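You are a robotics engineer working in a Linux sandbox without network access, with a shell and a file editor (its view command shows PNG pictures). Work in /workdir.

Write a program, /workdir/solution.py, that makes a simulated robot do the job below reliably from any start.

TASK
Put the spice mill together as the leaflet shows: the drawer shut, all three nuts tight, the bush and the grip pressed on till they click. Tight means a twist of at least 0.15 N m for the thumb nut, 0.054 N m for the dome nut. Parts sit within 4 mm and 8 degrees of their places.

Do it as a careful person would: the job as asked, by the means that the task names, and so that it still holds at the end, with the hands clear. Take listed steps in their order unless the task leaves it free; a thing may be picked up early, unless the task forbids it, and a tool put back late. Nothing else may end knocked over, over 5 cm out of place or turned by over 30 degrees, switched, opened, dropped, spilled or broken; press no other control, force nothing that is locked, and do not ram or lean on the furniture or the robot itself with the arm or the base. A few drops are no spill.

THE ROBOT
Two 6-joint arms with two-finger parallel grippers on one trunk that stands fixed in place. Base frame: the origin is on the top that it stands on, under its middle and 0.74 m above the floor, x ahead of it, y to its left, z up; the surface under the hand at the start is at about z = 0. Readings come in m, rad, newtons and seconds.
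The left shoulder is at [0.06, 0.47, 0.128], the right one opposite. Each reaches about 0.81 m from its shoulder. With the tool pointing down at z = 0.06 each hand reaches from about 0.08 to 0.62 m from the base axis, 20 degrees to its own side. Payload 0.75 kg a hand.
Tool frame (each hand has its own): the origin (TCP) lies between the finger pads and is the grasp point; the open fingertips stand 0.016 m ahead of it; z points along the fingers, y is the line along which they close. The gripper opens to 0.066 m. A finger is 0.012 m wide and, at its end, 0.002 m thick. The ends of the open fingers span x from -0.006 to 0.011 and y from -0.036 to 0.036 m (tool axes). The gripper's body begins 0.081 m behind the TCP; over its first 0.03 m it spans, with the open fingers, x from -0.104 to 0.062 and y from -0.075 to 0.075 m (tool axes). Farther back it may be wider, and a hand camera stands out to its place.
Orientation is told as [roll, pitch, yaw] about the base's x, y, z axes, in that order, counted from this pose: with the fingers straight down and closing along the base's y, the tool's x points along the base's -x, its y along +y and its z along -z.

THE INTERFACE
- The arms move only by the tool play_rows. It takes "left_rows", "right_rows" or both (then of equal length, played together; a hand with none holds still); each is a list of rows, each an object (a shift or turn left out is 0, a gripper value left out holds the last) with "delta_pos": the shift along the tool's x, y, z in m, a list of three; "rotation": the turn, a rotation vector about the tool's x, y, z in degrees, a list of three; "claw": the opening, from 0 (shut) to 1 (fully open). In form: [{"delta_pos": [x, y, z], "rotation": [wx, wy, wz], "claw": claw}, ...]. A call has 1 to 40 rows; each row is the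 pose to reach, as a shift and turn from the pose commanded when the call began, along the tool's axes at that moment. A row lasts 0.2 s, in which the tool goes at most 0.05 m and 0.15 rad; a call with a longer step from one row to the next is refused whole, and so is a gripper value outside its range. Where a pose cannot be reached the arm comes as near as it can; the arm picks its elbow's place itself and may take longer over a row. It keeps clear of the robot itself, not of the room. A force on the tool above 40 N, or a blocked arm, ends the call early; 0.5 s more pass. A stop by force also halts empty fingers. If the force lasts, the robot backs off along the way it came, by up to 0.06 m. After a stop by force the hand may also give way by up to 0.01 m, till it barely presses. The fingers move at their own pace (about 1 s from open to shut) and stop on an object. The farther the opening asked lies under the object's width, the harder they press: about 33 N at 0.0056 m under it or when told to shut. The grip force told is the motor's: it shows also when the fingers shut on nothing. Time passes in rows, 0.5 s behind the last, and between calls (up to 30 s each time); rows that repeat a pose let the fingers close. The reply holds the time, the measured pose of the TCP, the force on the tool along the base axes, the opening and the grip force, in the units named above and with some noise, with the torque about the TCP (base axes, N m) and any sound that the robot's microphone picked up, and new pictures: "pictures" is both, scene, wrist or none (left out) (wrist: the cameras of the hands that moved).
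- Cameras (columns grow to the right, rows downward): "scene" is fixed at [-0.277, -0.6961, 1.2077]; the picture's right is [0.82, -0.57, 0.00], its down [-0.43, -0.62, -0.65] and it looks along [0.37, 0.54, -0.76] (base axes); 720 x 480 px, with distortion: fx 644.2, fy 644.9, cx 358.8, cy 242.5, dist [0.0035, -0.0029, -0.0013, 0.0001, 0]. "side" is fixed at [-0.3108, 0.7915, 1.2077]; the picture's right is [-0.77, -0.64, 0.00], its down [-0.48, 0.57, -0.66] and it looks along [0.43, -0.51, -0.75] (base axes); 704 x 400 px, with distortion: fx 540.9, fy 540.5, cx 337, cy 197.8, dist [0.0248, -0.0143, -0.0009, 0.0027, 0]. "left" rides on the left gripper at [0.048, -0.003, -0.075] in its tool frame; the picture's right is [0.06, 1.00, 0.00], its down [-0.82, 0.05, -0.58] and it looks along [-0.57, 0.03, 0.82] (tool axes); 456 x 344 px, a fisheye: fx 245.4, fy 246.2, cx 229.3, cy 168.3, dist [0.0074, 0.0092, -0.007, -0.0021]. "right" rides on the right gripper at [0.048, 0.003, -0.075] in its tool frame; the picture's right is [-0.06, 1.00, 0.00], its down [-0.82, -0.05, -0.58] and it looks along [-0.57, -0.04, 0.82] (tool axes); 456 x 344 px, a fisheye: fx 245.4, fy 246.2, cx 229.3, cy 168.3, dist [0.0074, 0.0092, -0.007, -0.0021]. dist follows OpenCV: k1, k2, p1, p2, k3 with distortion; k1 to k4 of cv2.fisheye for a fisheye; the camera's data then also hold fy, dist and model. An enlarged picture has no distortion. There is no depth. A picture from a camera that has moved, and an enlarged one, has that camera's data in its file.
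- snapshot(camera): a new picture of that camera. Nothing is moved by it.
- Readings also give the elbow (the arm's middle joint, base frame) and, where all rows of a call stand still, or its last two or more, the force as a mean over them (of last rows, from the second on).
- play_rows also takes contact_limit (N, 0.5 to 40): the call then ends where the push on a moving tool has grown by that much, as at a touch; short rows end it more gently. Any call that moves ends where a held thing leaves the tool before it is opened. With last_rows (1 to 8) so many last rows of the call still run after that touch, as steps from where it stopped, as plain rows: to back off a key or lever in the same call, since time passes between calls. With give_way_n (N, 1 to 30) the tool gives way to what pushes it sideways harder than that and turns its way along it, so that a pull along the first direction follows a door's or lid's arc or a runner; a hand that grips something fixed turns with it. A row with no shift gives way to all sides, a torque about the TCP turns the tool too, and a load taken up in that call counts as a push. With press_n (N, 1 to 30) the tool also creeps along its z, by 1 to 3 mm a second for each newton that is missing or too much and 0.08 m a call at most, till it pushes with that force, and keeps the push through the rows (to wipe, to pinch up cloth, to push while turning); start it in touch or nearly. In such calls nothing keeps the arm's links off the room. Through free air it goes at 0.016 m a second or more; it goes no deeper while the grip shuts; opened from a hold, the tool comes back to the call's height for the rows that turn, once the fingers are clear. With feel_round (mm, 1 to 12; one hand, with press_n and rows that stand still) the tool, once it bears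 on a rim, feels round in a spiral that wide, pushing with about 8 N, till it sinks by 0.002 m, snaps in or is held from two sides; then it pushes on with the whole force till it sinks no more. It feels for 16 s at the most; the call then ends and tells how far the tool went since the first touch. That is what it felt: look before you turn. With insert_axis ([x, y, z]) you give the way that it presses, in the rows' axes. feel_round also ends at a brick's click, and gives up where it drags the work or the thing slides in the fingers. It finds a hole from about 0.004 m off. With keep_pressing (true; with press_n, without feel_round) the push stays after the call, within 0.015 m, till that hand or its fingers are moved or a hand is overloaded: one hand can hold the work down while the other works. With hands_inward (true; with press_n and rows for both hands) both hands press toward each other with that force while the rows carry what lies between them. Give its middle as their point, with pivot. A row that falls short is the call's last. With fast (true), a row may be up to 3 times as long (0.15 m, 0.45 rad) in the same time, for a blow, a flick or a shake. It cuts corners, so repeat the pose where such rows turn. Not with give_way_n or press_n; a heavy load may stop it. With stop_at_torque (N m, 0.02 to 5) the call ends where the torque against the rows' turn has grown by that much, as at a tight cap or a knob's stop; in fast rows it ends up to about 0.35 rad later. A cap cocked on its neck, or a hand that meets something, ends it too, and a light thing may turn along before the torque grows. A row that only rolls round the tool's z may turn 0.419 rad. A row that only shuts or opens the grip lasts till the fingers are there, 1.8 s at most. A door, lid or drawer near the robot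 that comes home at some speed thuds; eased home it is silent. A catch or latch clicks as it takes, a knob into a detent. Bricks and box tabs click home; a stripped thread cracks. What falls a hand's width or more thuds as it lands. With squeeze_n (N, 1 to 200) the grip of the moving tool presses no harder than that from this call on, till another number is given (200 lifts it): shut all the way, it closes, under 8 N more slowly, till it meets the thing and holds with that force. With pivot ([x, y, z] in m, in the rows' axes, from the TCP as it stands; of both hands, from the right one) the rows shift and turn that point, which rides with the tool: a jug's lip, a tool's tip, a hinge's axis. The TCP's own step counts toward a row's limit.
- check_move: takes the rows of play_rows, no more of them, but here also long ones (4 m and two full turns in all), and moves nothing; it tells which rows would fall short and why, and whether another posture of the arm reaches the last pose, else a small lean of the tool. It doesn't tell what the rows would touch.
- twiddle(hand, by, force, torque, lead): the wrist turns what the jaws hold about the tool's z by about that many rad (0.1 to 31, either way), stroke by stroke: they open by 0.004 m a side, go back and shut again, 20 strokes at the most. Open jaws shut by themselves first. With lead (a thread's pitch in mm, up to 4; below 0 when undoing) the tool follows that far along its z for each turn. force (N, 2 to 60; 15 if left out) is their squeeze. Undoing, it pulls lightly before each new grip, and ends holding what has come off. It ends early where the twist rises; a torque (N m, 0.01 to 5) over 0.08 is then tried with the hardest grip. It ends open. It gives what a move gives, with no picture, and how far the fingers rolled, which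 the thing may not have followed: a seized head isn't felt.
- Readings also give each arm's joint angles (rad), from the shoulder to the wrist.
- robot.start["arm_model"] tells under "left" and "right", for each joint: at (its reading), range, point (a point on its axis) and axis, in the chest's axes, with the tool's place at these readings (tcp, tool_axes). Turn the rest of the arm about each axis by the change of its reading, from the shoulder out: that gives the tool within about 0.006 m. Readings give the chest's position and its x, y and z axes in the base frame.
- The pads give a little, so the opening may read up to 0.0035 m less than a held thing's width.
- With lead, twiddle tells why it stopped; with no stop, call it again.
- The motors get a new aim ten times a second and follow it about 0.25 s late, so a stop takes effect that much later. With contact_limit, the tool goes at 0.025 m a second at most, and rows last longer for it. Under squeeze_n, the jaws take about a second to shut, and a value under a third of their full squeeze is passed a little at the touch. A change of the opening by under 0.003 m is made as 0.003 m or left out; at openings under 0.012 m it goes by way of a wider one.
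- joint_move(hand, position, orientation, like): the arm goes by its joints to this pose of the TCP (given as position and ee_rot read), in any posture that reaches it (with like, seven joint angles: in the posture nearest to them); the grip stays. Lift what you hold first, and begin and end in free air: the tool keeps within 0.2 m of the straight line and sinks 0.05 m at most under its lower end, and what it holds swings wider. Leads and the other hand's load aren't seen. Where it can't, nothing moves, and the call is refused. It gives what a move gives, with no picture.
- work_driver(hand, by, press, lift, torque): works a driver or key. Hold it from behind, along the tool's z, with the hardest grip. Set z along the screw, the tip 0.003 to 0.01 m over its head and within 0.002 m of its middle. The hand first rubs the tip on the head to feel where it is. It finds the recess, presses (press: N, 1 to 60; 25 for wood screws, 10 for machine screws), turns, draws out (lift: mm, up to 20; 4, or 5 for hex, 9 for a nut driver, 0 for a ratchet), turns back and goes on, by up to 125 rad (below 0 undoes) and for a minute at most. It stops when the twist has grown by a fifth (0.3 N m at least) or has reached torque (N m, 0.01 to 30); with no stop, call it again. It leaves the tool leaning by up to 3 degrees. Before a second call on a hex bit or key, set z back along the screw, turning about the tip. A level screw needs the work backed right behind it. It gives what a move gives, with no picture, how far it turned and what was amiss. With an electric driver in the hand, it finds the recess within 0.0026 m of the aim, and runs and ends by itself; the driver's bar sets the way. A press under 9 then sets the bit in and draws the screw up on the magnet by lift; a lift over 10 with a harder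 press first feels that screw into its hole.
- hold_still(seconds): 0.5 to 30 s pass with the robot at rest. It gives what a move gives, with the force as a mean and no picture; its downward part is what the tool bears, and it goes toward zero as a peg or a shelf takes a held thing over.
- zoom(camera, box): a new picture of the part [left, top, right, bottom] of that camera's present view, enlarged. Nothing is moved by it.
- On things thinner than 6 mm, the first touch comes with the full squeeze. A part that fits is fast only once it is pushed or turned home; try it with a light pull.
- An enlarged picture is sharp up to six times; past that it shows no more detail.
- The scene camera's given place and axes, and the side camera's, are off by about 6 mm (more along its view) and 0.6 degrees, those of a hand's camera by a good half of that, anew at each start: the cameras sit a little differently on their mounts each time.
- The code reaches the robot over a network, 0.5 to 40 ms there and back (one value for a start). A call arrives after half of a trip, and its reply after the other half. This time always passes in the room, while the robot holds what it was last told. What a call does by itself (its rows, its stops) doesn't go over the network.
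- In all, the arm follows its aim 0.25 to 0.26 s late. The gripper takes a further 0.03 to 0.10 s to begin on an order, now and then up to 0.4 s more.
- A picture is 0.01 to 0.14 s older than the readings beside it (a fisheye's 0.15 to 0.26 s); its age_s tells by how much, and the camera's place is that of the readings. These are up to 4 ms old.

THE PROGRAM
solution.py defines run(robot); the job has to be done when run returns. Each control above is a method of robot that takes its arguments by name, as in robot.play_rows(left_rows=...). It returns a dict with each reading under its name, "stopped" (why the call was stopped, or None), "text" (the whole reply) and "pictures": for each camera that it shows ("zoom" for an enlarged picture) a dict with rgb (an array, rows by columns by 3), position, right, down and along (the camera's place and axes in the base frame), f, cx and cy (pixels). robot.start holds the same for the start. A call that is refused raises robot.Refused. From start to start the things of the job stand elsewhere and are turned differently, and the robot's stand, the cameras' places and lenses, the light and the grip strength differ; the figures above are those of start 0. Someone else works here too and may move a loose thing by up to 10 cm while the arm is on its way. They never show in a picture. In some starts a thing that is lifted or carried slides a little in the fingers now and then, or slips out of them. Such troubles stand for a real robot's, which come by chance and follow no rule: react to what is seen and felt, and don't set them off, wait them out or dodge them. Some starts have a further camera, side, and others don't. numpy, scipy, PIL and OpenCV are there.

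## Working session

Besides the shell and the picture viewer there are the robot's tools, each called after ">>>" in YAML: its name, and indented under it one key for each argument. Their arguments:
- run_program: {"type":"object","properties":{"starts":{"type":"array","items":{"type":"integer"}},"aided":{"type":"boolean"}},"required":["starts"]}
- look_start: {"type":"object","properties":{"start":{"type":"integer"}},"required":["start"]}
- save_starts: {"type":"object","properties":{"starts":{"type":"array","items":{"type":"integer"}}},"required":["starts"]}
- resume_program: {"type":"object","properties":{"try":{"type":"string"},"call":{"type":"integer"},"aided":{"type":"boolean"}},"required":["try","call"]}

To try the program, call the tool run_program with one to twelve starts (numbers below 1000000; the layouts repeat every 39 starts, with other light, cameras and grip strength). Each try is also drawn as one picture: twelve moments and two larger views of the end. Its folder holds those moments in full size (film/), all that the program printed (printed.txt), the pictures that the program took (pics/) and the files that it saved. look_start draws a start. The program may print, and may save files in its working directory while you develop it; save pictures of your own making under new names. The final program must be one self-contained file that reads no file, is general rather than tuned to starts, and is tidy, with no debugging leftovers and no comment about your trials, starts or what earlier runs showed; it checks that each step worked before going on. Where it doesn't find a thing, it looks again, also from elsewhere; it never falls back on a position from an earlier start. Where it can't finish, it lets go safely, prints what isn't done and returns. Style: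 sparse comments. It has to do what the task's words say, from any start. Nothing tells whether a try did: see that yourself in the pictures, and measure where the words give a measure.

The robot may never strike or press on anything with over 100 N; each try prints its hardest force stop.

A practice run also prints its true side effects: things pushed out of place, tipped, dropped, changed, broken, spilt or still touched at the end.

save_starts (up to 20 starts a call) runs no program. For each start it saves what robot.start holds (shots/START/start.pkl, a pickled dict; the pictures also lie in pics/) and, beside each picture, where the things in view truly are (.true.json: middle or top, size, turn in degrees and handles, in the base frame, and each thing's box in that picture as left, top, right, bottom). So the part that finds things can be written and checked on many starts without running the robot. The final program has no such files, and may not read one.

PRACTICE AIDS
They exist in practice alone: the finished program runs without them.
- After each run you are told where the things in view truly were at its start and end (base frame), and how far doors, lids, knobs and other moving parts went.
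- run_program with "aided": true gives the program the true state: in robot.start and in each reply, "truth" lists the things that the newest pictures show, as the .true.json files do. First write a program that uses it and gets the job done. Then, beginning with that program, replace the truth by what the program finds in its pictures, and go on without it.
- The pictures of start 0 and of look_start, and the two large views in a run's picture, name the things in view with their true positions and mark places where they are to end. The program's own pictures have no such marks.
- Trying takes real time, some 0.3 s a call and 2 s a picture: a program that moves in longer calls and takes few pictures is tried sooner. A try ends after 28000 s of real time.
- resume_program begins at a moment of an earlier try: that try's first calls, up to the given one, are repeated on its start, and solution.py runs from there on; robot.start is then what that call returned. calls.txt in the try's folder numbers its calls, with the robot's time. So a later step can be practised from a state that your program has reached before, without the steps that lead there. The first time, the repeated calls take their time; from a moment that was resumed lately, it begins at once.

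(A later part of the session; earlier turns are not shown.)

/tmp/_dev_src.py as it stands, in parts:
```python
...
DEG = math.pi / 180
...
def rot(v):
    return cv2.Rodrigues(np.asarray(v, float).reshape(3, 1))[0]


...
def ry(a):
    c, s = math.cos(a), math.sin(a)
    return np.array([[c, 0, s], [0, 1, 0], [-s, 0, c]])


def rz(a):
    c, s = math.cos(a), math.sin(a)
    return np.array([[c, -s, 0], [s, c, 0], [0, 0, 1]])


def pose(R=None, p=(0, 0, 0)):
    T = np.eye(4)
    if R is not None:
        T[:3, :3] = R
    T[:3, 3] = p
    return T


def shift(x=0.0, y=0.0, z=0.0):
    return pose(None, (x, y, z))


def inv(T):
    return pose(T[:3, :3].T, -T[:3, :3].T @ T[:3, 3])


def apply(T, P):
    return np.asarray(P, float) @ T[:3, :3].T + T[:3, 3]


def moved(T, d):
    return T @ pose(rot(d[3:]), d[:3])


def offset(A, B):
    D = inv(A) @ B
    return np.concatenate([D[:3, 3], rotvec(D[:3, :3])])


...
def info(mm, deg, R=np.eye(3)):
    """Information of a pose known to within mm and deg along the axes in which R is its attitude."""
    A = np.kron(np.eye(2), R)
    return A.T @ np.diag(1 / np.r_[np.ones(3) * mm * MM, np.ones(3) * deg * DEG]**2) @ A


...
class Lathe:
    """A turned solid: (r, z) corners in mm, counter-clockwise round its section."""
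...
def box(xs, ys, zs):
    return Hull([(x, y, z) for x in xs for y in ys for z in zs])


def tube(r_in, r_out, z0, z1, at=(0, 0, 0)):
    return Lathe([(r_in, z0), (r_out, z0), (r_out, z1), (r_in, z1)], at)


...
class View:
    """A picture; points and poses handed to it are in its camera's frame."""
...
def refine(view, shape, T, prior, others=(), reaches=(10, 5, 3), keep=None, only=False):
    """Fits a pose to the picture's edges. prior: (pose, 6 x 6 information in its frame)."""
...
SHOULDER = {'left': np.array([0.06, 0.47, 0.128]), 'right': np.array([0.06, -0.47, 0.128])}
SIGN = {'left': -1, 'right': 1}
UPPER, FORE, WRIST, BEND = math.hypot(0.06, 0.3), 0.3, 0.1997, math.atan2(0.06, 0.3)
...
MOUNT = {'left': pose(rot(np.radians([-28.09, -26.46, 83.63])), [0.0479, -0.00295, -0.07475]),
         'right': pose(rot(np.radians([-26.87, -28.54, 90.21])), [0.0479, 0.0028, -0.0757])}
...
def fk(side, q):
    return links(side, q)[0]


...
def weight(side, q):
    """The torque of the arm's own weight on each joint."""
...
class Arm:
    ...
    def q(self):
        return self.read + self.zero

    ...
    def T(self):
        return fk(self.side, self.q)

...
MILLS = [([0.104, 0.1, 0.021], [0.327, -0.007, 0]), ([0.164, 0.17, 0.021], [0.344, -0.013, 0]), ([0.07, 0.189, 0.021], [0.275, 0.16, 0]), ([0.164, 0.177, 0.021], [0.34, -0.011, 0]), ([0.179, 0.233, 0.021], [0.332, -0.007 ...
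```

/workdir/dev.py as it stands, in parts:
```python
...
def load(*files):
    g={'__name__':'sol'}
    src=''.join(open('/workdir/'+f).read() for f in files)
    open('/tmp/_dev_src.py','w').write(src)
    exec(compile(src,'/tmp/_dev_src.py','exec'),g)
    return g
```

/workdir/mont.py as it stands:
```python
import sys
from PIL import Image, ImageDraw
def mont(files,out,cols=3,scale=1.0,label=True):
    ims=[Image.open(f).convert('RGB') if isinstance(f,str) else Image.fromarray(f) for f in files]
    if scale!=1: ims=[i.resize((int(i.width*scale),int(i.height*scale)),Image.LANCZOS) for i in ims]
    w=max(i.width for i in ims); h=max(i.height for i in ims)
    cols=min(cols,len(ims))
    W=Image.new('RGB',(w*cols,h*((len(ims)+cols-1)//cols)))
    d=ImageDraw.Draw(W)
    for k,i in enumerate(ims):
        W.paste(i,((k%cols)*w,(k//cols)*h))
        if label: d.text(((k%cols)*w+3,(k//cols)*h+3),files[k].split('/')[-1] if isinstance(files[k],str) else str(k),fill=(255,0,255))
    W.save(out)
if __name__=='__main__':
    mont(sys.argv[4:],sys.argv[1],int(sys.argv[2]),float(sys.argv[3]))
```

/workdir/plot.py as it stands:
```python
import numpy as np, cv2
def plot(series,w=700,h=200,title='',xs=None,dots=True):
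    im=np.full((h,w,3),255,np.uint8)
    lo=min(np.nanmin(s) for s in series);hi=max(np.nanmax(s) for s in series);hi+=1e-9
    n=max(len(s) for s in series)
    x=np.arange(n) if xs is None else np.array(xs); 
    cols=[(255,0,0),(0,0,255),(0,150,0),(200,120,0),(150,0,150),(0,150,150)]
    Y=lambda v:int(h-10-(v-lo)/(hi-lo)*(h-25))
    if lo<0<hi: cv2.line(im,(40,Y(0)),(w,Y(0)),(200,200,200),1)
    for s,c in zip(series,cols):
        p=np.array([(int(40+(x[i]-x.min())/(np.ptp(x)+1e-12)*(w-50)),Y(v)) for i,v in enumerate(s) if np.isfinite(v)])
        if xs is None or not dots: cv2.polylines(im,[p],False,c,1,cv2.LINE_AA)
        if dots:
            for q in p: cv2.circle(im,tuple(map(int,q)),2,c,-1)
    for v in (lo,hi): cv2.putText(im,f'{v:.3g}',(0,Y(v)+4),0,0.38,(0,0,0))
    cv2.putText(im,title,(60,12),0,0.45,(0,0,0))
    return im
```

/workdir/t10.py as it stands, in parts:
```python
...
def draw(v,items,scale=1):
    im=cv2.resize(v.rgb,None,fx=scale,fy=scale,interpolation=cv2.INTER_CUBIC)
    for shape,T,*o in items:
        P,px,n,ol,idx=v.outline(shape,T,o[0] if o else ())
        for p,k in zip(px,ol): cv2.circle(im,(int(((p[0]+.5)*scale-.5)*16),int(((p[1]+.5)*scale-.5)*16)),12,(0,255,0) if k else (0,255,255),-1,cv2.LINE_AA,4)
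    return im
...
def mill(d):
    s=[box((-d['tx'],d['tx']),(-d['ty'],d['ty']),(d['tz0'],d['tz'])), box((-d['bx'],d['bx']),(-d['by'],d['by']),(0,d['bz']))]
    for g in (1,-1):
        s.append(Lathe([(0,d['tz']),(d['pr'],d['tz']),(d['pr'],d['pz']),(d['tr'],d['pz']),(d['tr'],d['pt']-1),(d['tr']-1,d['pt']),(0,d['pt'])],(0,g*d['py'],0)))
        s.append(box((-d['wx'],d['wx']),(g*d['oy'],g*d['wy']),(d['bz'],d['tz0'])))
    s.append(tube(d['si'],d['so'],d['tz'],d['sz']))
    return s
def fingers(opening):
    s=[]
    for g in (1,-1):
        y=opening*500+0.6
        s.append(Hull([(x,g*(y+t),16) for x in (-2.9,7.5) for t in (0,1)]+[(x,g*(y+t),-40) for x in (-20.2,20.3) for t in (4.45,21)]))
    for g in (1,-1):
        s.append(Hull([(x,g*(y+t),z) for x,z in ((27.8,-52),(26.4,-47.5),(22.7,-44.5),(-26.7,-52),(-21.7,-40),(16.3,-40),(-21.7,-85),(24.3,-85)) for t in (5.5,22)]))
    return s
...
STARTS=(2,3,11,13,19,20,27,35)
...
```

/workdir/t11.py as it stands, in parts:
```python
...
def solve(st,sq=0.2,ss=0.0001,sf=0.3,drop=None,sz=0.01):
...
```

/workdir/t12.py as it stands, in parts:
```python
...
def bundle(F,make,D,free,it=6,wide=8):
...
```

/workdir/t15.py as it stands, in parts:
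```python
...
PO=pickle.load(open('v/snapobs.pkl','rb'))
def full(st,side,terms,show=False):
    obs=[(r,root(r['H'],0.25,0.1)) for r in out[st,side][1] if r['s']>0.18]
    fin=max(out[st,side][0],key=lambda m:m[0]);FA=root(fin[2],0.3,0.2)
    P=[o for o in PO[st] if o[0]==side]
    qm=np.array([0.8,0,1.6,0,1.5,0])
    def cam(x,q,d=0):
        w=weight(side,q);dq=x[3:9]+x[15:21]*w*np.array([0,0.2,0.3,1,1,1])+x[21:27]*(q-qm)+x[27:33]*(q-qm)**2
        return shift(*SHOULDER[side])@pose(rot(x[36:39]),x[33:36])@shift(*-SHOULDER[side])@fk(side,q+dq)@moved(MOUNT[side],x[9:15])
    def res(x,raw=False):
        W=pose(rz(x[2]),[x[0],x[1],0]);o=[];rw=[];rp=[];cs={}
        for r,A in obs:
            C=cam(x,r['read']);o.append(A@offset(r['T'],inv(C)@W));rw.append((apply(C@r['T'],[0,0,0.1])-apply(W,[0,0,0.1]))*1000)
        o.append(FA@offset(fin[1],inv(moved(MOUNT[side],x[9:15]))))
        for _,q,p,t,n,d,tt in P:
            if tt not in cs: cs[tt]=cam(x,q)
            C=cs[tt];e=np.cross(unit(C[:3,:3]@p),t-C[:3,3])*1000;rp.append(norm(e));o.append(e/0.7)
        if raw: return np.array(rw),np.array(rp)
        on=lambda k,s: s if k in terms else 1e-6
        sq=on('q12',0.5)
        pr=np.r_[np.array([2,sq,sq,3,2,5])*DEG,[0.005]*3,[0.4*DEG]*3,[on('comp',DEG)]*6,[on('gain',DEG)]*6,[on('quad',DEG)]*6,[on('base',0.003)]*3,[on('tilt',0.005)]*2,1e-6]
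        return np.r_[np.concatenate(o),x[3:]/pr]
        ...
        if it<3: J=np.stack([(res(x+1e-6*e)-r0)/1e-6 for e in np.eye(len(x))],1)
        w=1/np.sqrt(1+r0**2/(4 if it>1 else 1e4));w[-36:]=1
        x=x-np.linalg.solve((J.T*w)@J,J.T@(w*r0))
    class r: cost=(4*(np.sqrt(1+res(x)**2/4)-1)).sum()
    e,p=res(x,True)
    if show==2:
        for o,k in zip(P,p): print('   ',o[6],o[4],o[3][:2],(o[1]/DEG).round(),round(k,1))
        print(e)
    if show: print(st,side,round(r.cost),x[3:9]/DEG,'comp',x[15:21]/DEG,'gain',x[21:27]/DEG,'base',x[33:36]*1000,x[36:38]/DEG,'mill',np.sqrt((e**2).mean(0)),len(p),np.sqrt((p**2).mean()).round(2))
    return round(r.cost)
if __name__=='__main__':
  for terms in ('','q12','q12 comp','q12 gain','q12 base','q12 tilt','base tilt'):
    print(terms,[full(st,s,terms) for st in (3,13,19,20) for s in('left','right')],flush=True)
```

```bash
cd /workdir && python3 - <<'EOF'
s=open('t15.py').read()
s=s.replace("+x[27:33]*(q-qm)**2","")
s=s.replace("@fk(side,q+dq)@","@fk2(side,q+dq,x[27:33])@").replace("[on('quad',DEG)]*6","[on('len',0.002)]*3,[on('skew',0.01)]*3").replace("on('base',0.003)","on('base',0.006)")
s=s.replace("def full(","""def fk2(side,q,L):
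    s=SIGN[side];A=rz(s*q[0]);el=SHOULDER[side]+A@ry(q[1])@[0.06,0,0.3+L[0]];B=A@rot([L[3],0,0])@ry(q[1]+q[2])
    w=el+B[:,2]*(FORE+L[1]);R=B@rz(s*q[3])@rot([L[4],0,0])@ry(q[4])@rot([L[5],0,0])@rz(s*q[5])
    return pose(R,w+R[:,2]*(WRIST+L[2]))
def full(""")
s=s.replace("'comp',x[15:21]/DEG,'gain',x[21:27]/DEG,","'len',x[27:30]*1000,'mill',x[:2]*1000,round(x[2]/DEG,2),")
s=s[:s.index("if __name__")]+"""if __name__=='__main__':
  for terms in ('base','base tilt','base tilt q12','base tilt len','base tilt comp','base tilt gain','base tilt skew'):
    print(terms,[full(st,s,terms) for st in (3,13,19,20) for s in('left','right')],flush=True)
  for st in STARTS:
    for s in('left','right'): full(st,s,'base tilt q12',1)
"""
open('t15.py','w').write(s)
EOF
time python3 t15.py
```

```text
base [23, 38, 18, 16, 72, 54, 32, 47]
base tilt [14, 35, 17, 14, 58, 50, 25, 42]
base tilt q12 [12, 34, 16, 12, 56, 50, 24, 41]
base tilt len [11, 33, 15, 10, 56, 49, 23, 42]
base tilt comp [10, 34, 16, 10, 54, 49, 23, 41]
base tilt gain [11, 29, 14, 9, 53, 47, 22, 37]
base tilt skew [14, 31, 13, 14, 46, 49, 25, 38]
2 left 13 [-0.08 -0.01 -0.54  0.14  0.53  4.13] len [-0. -0.  0.] mill [285.65 150.97] -0.02 base [-0.18  1.26 -1.98] [-0.27  0.42] mill [0.1  0.3  0.29] 13 0.72
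2 right 24 [-1.2   0.13  0.41  3.63 -0.83  5.14] len [0. 0. 0.] mill [284.75 150.56] -0.28 base [-1.61 -2.84  1.77] [-0.01 -0.2 ] mill [0.4  0.63 0.87] 16 0.84
3 left 12 [-0.82 -0.22 -0.27  2.33 -0.51  1.57] len [ 0. -0.  0.] mill [336.09   1.17] -0.03 base [-1.94  2.61 -2.83] [-0.21  0.15] mill [0.13 0.23 0.36] 13 0.53
3 right 34 [-1.36 -0.24 -0.15  4.85  0.77  2.51] len [-0. -0.  0.] mill [334.8    0.54] 0.15 base [ 2.57 -5.35 -0.53] [ 0.04 -0.11] mill [0.36 0.6  1.06] 17 1.0
11 left 16 [-1.02 -0.12 -0.18  3.23 -0.21  0.38] len [ 0. -0.  0.] mill [335.32   1.29] 0.0 base [-1.31  3.69 -2.23] [-0.07 -0.03] mill [0.26 0.23 0.38] 13 0.83
11 right 24 [ 1.66  0.03  0.1  -4.66  0.51 -1.48] len [0. 0. 0.] mill [334.07  -0.02] 0.01 base [ 2.92  1.93 -0.49] [-0.2 -0.1] mill [0.18 0.26 0.49] 23 0.78
13 left 16 [ 0.94  0.17 -0.32 -2.31  2.89 -5.79] len [-0.  0.  0.] mill [334.86   0.3 ] 0.07 base [ 7.52 -0.82 -0.9 ] [-0.03  0.17] mill [0.2  0.73 0.46] 8 0.7
13 right 12 [-0.33 -0.21  0.36  1.69 -0.81  0.18] len [ 0.  0. -0.] mill [334.1   -0.01] 0.04 base [-0.85 -2.23  0.07] [ 0.13 -0.02] mill [0.27 0.1  0.46] 11 0.67
19 left 56 [ 0.67  0.05  0.46 -2.58  2.99 -1.72] len [0. 0. 0.] mill [285.79 -49.68] -0.11 base [12.27 -3.5  -1.11] [ 0.33 -0.48] mill [0.5  0.94 1.19] 19 1.09
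19 right 50 [-0.38  0.1  -0.1   1.18 -0.99  0.13] len [ 0. -0.  0.] mill [285.18 -50.67] -0.0 base [-3.   -1.74 -1.35] [0.27 0.05] mill [0.87 0.51 0.72] 16 1.01
20 left 24 [ 1.12  0.23  0.03 -3.04  1.32 -0.63] len [ 0. -0. -0.] mill [335.86 150.66] -0.12 base [ 5.26 -0.26 -0.89] [ 0.22 -0.21] mill [0.71 0.61 0.36] 21 0.7
20 right 41 [-1.44 -0.17 -0.16  4.35 -0.34  2.23] len [-0. -0. -0.] mill [334.32 150.86] 0.13 base [-2.24 -3.74  0.69] [0.24 0.21] mill [0.8  1.42 1.03] 17 0.81
27 left 7 [ 1.15  0.09 -0.03 -3.64  1.49  2.41] len [ 0. -0. -0.] mill [ 335.02 -199.25] -0.13 base [ 5.42 -1.94 -3.27] [ 0.22 -0.44] mill [0.05 0.19 0.09] 8 0.4
27 right 21 [-0.24  0.21  0.17  0.82 -1.52  1.46] len [-0. -0.  0.] mill [ 334.41 -199.74] -0.01 base [-4.47 -1.27 -0.1 ] [-0.   -0.37] mill [0.23 0.15 0.35] 22 0.84
35 left 29 [-0.43  0.03  0.19  1.33 -0.09 -1.4 ] len [-0. -0.  0.] mill [235.94 150.63] -0.0 base [0.97 1.71 1.5 ] [-0.2  0.2] mill [0.28 0.67 0.82] 14 0.77
35 right 15 [ 0.67 -0.14  0.46 -2.3  -2.29  1.99] len [-0.  0.  0.] mill [233.85 149.8 ] -0.06 base [-6.34  2.5  -0.67] [-0.21 -0.1 ] mill [0.2  0.28 0.49] 16 0.69
real	0m31.923s
user	0m32.021s
sys	0m0.088s
```

```bash
cd /workdir
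cat > t16.py <<'EOF'
from t10 import *
out=pickle.load(open('v/fits010.pkl','rb'))
def root(H,mm,deg): return np.linalg.cholesky(np.linalg.inv(np.linalg.inv(H)+np.linalg.inv(info(mm,deg)))).T
def truemill(st): m=MILLS[st][1];return shift(round((m[0]-0.035)/0.05)*0.05+0.035,round(m[1]/0.05)*0.05)
def cal(side,W,rows,fin,sq=0.2):
    obs=[(r,root(r['H'],0.25,0.1)) for r in rows];FA=root(fin[2],0.3,0.2);S=shift(*SHOULDER[side])
    pr=np.r_[0.02,0.02,0.003,0.3*DEG,0.3*DEG,3*DEG,np.array([sq,sq,3,2,5])*DEG,[0.005]*3,[0.4*DEG]*3]
    un=lambda x:(moved(S,x[:6])@inv(S),np.r_[0,x[6:11]],moved(MOUNT[side],x[11:]))
    def res(x):
        B,z,M=un(x)
        return np.r_[np.concatenate([A@offset(r['T'],inv(B@fk(side,r['read']+z)@M)@W) for r,A in obs]),FA@offset(fin[1],inv(M)),x/pr]
    x=np.zeros(17)
    for it in range(6):
        r0=res(x);J=np.stack([(res(x+1e-6*e)-r0)/1e-6 for e in np.eye(len(x))],1)
        w=1/np.sqrt(1+r0**2/(4 if it>1 else 1e4));w[-17:]=1
        x=x-np.linalg.solve((J.T*w)@J,J.T@(w*r0))
    B,z,M=un(x)
    e=np.array([np.r_[(apply(r['T'],[0,0,0.1])-apply(inv(B@fk(side,r['read']+z)@M)@W,[0,0,0.1]))*1000,offset(r['T'],inv(B@fk(side,r['read']+z)@M)@W)[3:]/DEG] for r in rows])
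    return (B,z,M),x,e
if __name__=='__main__':
  for st in STARTS:
    for side in('left','right'):
        rows=[r for r in out[st,side][1] if r['s']>0.18]
        c,x,e=cal(side,truemill(st),rows,max(out[st,side][0],key=lambda m:m[0]))
        print(st,side,x[:3]*1000,x[3:11]/DEG,np.sqrt((e**2).mean(0)),e[:,2])
EOF
python3 t16.py
```

```text
2 left [ 0.09  0.54 -0.2 ] [-0.22  0.24 -0.05 -0.1  -0.08  0.14  0.18  4.34] [0.22 0.16 0.26 0.1  0.22 0.18] [-0.37 -0.35  0.06 -0.1 ]
2 right [-0.08 -2.42  0.19] [-0.03 -0.11 -1.05  0.05  0.14  3.56 -0.46  4.99] [0.11 0.38 0.98 0.19 0.29 0.23] [ 1.67  0.06 -0.28]
3 left [-2.83  1.98 -0.62] [-0.14  0.19  0.75 -0.04 -0.13  2.28 -0.71  1.69] [0.09 0.17 0.44 0.13 0.17 0.08] [-0.01  0.14  0.53 -0.8  -0.11]
3 right [ 3.11 -6.03  0.21] [ 0.28 -0.04 -1.2  -0.06 -0.16  4.73  0.77  2.83] [0.32 0.37 0.85 0.3  0.31 0.1 ] [-0.37  0.07 -0.88  1.4 ]
11 left [-1.95  2.5  -0.92] [-0.13  0.04  0.99 -0.01 -0.06  3.17 -0.37  0.34] [0.1  0.21 0.47 0.13 0.16 0.09] [-0.35  0.32  0.56 -0.75 -0.1 ]
11 right [ 3.6   2.82 -0.82] [-0.06  0.    1.7   0.03  0.05 -4.77  0.64 -1.49] [0.11 0.2  0.27 0.07 0.19 0.09] [ 0.36  0.19  0.03 -0.31 -0.32]
13 left [ 8.22 -1.3  -0.2 ] [-0.07  0.22 -0.99  0.07 -0.12 -2.32  2.78 -5.87] [0.37 0.26 0.77 0.07 0.11 0.12] [ 0.16  0.9   0.01 -1.45  0.02]
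13 right [-0.19 -1.68 -1.18] [ 0.24 -0.07 -0.36 -0.07  0.14  1.71 -0.58  0.16] [0.14 0.26 0.32 0.11 0.1  0.08] [ 0.33  0.56  0.23 -0.11 -0.14]
19 left [ 6.57 -7.41 -1.07] [ 0.11  0.06  0.01  0.12  0.12 -2.63  3.43 -2.47] [0.51 0.35 0.77 0.35 0.31 0.2 ] [ 0.36 -0.04 -0.19 -1.26  1.1 ]
19 right [ 1.46 -3.01  0.37] [ 0.14  0.09  0.33  0.09 -0.01  1.06 -1.06  0.9 ] [0.69 0.52 0.7  0.24 1.49 0.14] [ 1.19  0.35  0.13 -0.93  0.16]
20 left [ 3.73 -2.33 -0.51] [ 0.14  0.07 -1.03  0.1   0.06 -3.14  1.35 -0.71] [0.14 0.08 0.96 0.19 0.11 0.09] [-1.2  -0.03 -0.17  1.76  0.15]
20 right [ 2.44 -7.49  3.43] [ 0.27  0.34 -0.81 -0.02  0.09  4.07 -0.68  2.91] [0.19 0.38 1.33 0.28 0.22 0.19] [-1.46 -0.37  0.3   2.18]
27 left [-6.9  -8.24 -2.2 ] [ 0.12  0.01  0.17  0.05  0.03 -3.55  1.51  1.09] [0.03 0.08 0.18 0.1  0.1  0.1 ] [ 0.14 -0.21]
27 right [-4.79 -0.3  -0.13] [-0.06 -0.17 -0.51  0.1   0.09  0.85 -1.44  1.21] [0.12 0.19 0.27 0.1  0.18 0.14] [-0.53  0.08  0.03  0.04]
35 left [0.05 0.59 0.93] [-0.13  0.14  0.51 -0.03  0.1   1.35  0.04 -1.43] [0.09 0.18 1.07 0.34 0.35 0.06] [-1.49 -0.63 -0.07  1.39]
35 right [-4.2   3.37 -1.42] [-0.06 -0.07  0.79  0.06  0.18 -2.35 -1.95  2.01] [0.15 0.17 0.21 0.11 0.09 0.07] [-0.03  0.12  0.38  0.09]
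```

```bash
cd /workdir && cat > /tmp/a.py <<'EOF'
import sys;sys.path.insert(0,'/workdir')
from t16 import *
ims=[]
for st,side,i in ((35,'left',0),(35,'left',3),(19,'right',2),(11,'left',2)):
    L=[l for l in pickle.load(open(f'runs/010_start{st}/log.pkl','rb')) if l['tag']=='mill' and l['side']==side]
    v=View(L[i]['pic']);v.rgb=(255*(v.rgb/255)**0.6).astype(np.uint8)
    ims.append(draw(v,[(mill(D),out[st,side][1][i]['T'])],1.7))
mont(ims,'v/a.png',2,1)
EOF
python3 /tmp/a.py
```

```text
(no output)
```

View /workdir/v/a.png

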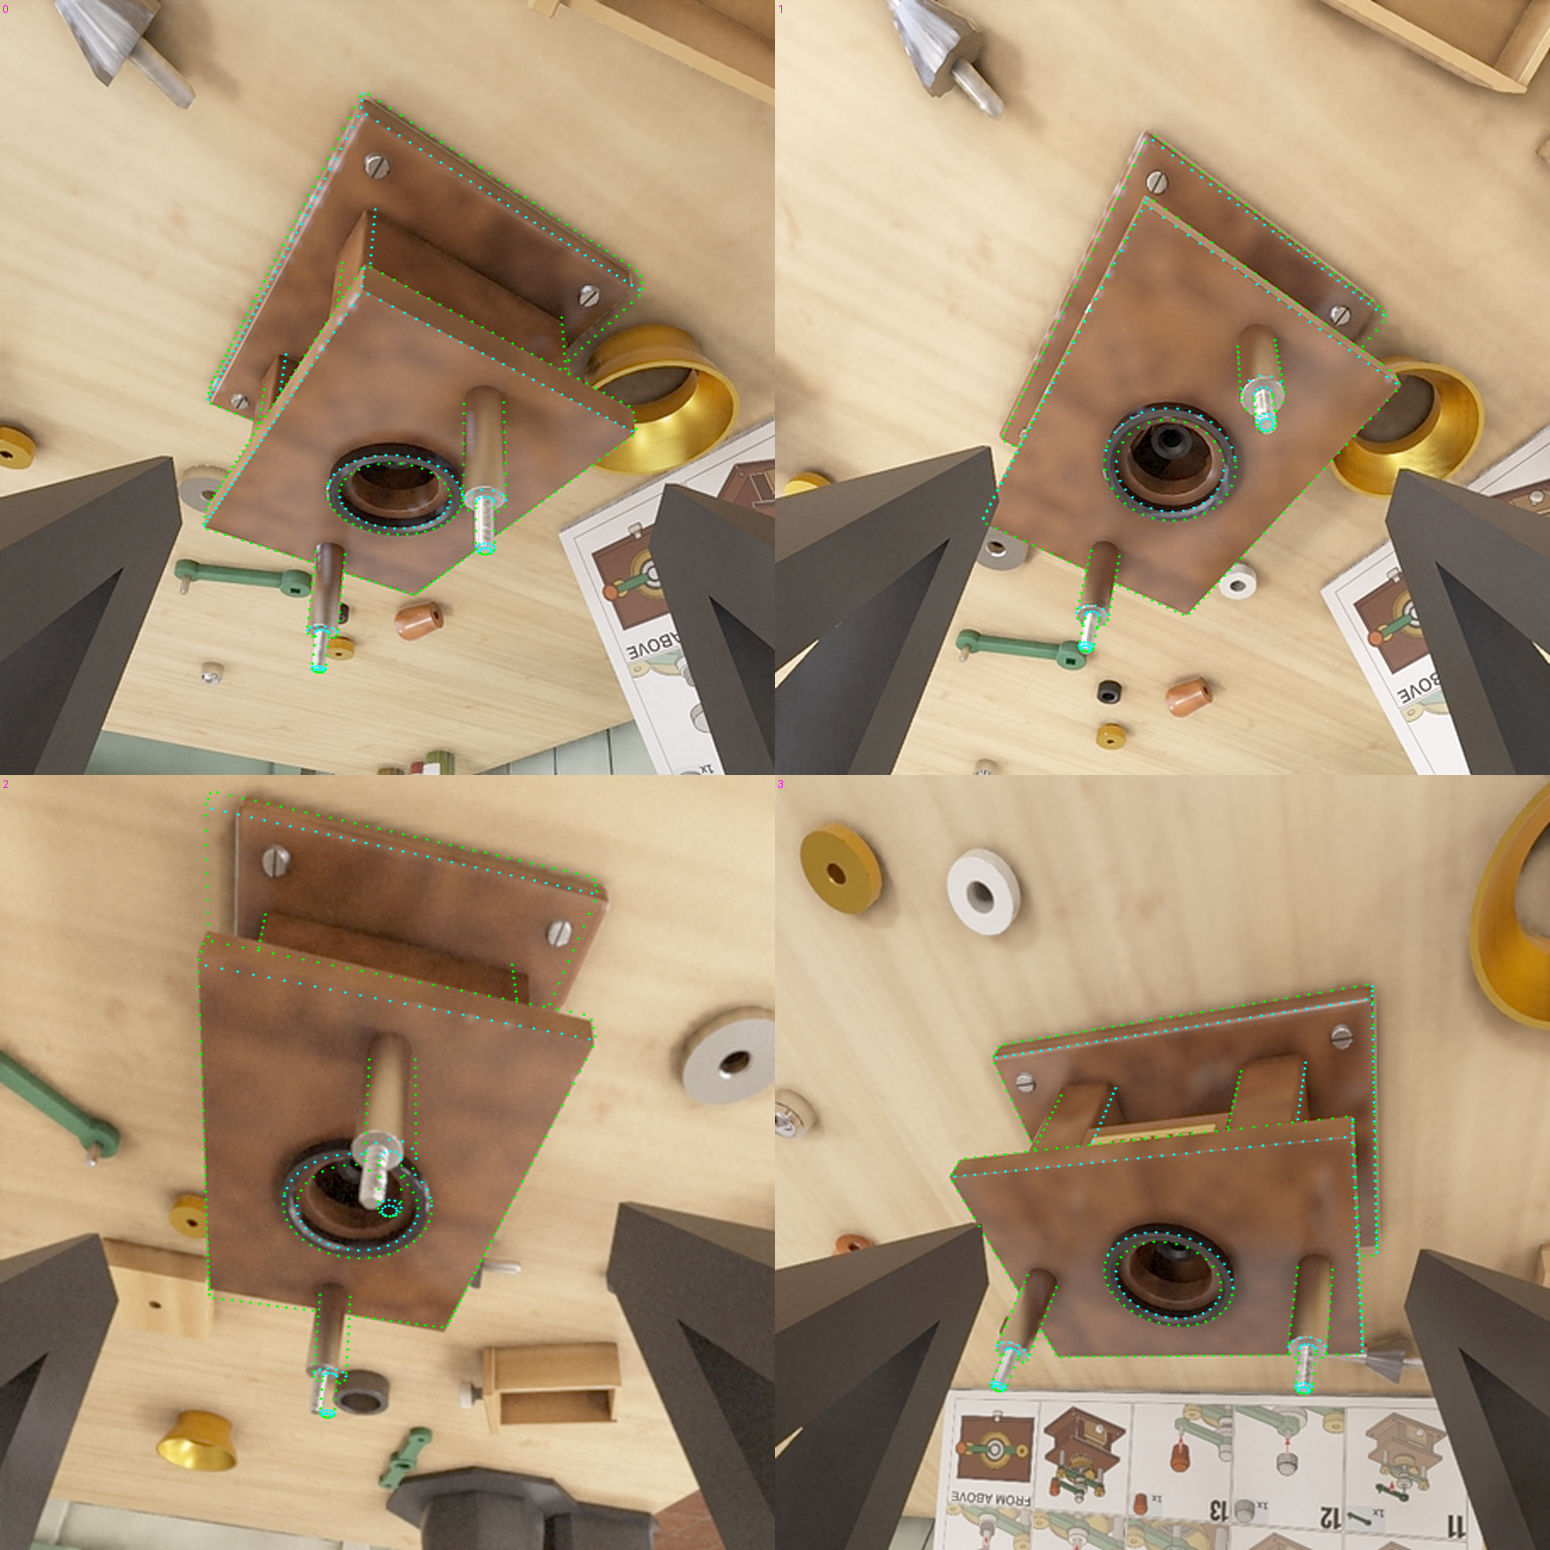

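```bash
cd /workdir && cat > t17.py <<'EOF'
from t16 import *
from t12 import bundle
D=dict(tx=58,ty=79,tz=88,tz0=76,py=62,tr=3,pr=7,pz=132.5,pt=151.2,so=28,si=23,sz=94.3,wx=46.2,wy=57,oy=29.3,sx=54,sy=71,sr=4.5,sh=14,hr=18,bx=66,by=83.5,bz=11)
def mill2(d,base=False):
    s=[box((-d['tx'],d['tx']),(-d['ty'],d['ty']),(d['tz0'],d['tz']))]
    for g in (1,-1):
        s.append(Lathe([(0,d['tz']),(d['pr'],d['tz']),(d['pr'],d['pz']),(d['tr'],d['pz']),(d['tr'],d['pt']-1),(d['tr']-1,d['pt']),(0,d['pt'])],(0,g*d['py'],0),soft=(4,5)))
        s.append(box((-d['wx'],d['wx']),(g*d['oy'],g*d['wy']),(12,d['tz0'])))
        for k in (1,-1): s.append(Lathe([(0,12),(d['sr'],12),(d['sr'],d['sh']),(0,d['sh'])],(k*d['sx'],g*d['sy'],0),soft=(2,)))
    s.append(tube(d['si'],d['so'],d['tz'],d['sz']))
    if base: s.append(box((-d['bx'],d['bx']),(-d['by'],d['by']),(3,d['bz'])))
    return s
if __name__=='__main__':
  F=[];G={}
  for st in STARTS:
    for side in('left','right'):
        rows=out[st,side][1];fin=max(out[st,side][0],key=lambda m:m[0]);W=truemill(st)
        (B,z,M),x,e=cal(side,W,[r for r in rows if r['s']>0.2],fin)
        L=[l for l in pickle.load(open(f'runs/010_start{st}/log.pkl','rb')) if l['tag']=='mill' and l['side']==side]
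        G[st,side]=[]
        for l in L:
            T=inv(B@fk(side,l['read']+z)@M)@W
            f=dict(v=View(l['pic']),T=T,pr=(T,info(5,1)),oth=[(fingers(0.066),inv(M))],read=l['read']);F.append(f);G[st,side].append(f)
  free=[k for k in D if k not in('py','tz','hr','bx','by','bz')]
  D,sd=bundle(F[::2],mill2,D,free,it=6,wide=7)
  print(' '.join(f'{k}={D[k]:.2f}({s:.2f})' for k,s in zip(free,sd)))
  for base in (False,True):
    sh=mill2(D,base);E=[]
    for (st,side),g in G.items():
        for f in g: f['T'],f['H'],f['s']=refine(f['v'],sh,f['pr'][0],(f['pr'][0],info(20,4)),f['oth'],(6,4,3,2))
        c,x,e=cal(side,truemill(st),g,max(out[st,side][0],key=lambda m:m[0]));E.append(e)
        if not base: print(st,side,x[:3]*1000,x[3:11]/DEG,np.sqrt((e**2).mean(0)),np.array([f['s'] for f in g]))
    E=np.vstack(E);print(np.sqrt((E**2).mean(0)),np.median(np.abs(E),0))
  mont([draw(f['v'],[(mill2(D),f['T'],f['oth'])],1.7) for f in (F[41],F[62])],'v/a.png',2,1)
EOF
time python3 t17.py
```

```text
tx=57.87(0.07) ty=79.00(0.07) tz0=76.14(0.09) tr=2.56(0.06) pr=6.83(0.04) pz=132.26(0.11) pt=151.39(0.15) so=28.03(0.06) si=23.08(0.08) sz=94.48(0.08) wx=47.12(0.12) wy=57.56(0.13) oy=29.26(0.16) sx=54.18(0.10) sy=72.08(0.11) sr=3.92(0.07) sh=14.73(0.22)
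2 left [ 1.    1.01 -0.32] [-0.18  0.15 -0.11 -0.12 -0.1   0.17  0.22  4.43] [0.17 0.13 0.17 0.01 0.16 0.12] [0.32 0.43 0.3  0.43]
2 right [-0.76 -2.98 -0.02] [-0.08 -0.19 -1.13  0.05  0.19  3.6  -0.62  5.03] [0.17 0.14 0.37 0.02 0.12 0.03] [0.36 0.33 0.4  0.33]
3 left [-2.72  1.98 -0.57] [-0.13  0.1   0.78 -0.06 -0.13  2.31 -0.7   1.75] [0.1  0.08 0.19 0.13 0.11 0.17] [0.39 0.46 0.35 0.37 0.42]
3 right [ 2.87 -6.46  0.14] [ 0.33  0.13 -1.19 -0.07 -0.02  4.72  0.56  2.66] [0.26 0.17 0.31 0.08 0.09 0.09] [0.27 0.25 0.33 0.29 0.31]
11 left [-2.03  2.59 -0.32] [-0.1  -0.02  1.06 -0.02 -0.03  3.22 -0.4   0.33] [0.05 0.13 0.15 0.12 0.08 0.13] [0.38 0.47 0.32 0.36 0.4 ]
11 right [ 3.53  2.77 -0.68] [-0.06 -0.03  1.65  0.03  0.08 -4.73  0.61 -1.55] [0.04 0.19 0.28 0.14 0.09 0.14] [0.34 0.28 0.4  0.31 0.38]
13 left [ 8.09 -0.97  0.31] [-0.05  0.24 -0.93  0.08 -0.09 -2.27  2.7  -5.92] [0.36 0.29 0.42 0.07 0.09 0.09] [0.38 0.43 0.31 0.34 0.38]
13 right [-0.38 -1.69 -0.89] [ 0.21 -0.1  -0.43 -0.07  0.15  1.75 -0.59  0.13] [0.16 0.18 0.44 0.16 0.15 0.18] [0.3  0.26 0.4  0.3  0.36]
19 left [ 9.7  -5.54 -1.83] [ 0.1   0.07 -0.42  0.1   0.29 -2.68  3.17 -2.21] [0.43 0.28 0.28 0.13 0.16 0.12] [0.36 0.42 0.32 0.34 0.4 ]
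19 right [-2.42 -1.13 -0.48] [ 0.23  0.08 -0.24  0.    0.02  1.12 -1.06  0.32] [0.26 0.14 0.16 0.12 0.06 0.05] [0.35 0.28 0.41 0.33 0.38]
20 left [ 4.12 -2.39 -1.08] [ 0.09 -0.01 -0.98  0.04  0.07 -3.1   1.38 -0.8 ] [0.18 0.22 0.17 0.07 0.06 0.05] [0.3  0.39 0.31 0.31 0.36]
20 right [ 2.62 -6.69  0.87] [ 0.33  0.2  -0.95 -0.09 -0.17  4.22 -0.35  2.84] [0.15 0.05 0.1  0.11 0.07 0.09] [0.32 0.32 0.34 0.3 ]
27 left [ 0.25 -4.28 -0.43] [ 0.2   0.02 -0.65  0.09  0.09 -3.7   1.4   1.91] [0.08 0.08 0.48 0.04 0.08 0.03] [0.38 0.34]
27 right [-4.39 -0.84  0.12] [-0.04 -0.12 -0.36  0.14  0.07  0.81 -1.44  1.34] [0.15 0.21 0.13 0.05 0.15 0.08] [0.31 0.37 0.4  0.37]
35 left [ 0.55  1.75 -0.4 ] [-0.08  0.11  0.37 -0.02  0.01  1.33  0.02 -1.36] [0.15 0.22 0.16 0.05 0.07 0.08] [0.39 0.45 0.35 0.39]
35 right [-3.72  3.16 -1.22] [-0.01  0.01  0.83  0.05  0.21 -2.33 -1.96  2.02] [0.17 0.22 0.38 0.06 0.08 0.09] [0.32 0.32 0.35 0.33]
[0.21 0.19 0.28 0.1  0.11 0.11] [0.1  0.13 0.16 0.05 0.07 0.05]
[0.24 0.27 0.66 0.13 0.22 0.11] [0.13 0.21 0.34 0.08 0.14 0.05]
real	0m38.581s
user	0m38.237s
sys	0m0.485s
```

```bash
cd /workdir
cat > /tmp/a.py <<'EOF'
import sys;sys.path.insert(0,'/workdir')
from t10 import *
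from plot import plot
R=[]
for st in STARTS:
    for l in pickle.load(open(f'runs/010_start{st}/log.pkl','rb')):
        if l['tag']=='move': R.append((st,l['side']=='right',weight(l['side'],l['read']),(l['read']-l['sent'])*1000,l['read']-l['before']))
W=np.array([r[2] for r in R]);E=np.array([r[3] for r in R]);d=np.array([r[4] for r in R]);ims=[]
for j in range(6):
    up,dn=d[:,j]>0.03,d[:,j]<-0.03
    ims.append(plot([np.where(up,E[:,j],np.nan),np.where(dn,E[:,j],np.nan)],500,300,f'j{j} red=up',xs=W[:,j]+np.random.randn(len(W))*0.03))
    m=up|dn;s=np.sign(d[m,j]);A=np.c_[W[m,j],-s,-s*np.abs(W[m,j])];x=np.linalg.lstsq(A,E[m,j],rcond=1e-3)[0];r=E[m,j]-A@x
    g=np.array([r_[0]*2+r_[1] for r_ in R])[m]
    print(j,x,'sd',r.std().round(1),'range',W[:,j].min().round(1),W[:,j].max().round(1),np.array([(-r*s)[g==k].mean() for k in np.unique(g)]).round(0))
mont(ims,'v/a.png',3,1,False)
EOF
python3 /tmp/a.py
```

```text
0 [0.   2.24 0.  ] sd 4.6 range 0.0 0.0 [-4. -2. -0.  1. -1. -0.  2.  1.  1.  1.  1. -1.  1.  1.  2. -1.]
1 [2.82 5.81 1.01] sd 3.7 range -0.4 7.8 [ 4. -0. -2.  3. -2. -0.  0.  2. -1. -1. -0.  0. -1. -0. -1. -1.]
2 [ 2.06  8.15 -0.14] sd 6.6 range 3.4 3.9 [ 3. -1. -1.  3. -2. -2.  2.  4.  0. -3. -1. -1. -2.  4. -1. -2.]
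3 [-403.81    2.13  414.29] sd 4.1 range -0.3 0.3 [-3. -4.  3.  0. -1. -2.  7. -0. -2.  1.  0. -4.  1.  2.  1.]
4 [6.65 2.65 1.23] sd 3.9 range 0.0 0.5 [-1. -1.  1. -0. -1. -1. -1.  1.  1. -3. -1. -0.  4.  0.  2.  2.]
5 [ 165.31    4.8  -161.62] sd 6.4 range -0.0 0.0 [-4. -5.  4.  3. -3. -2.  7.  0. -2.  1. -2. -5.  1.  0.  5.]
```

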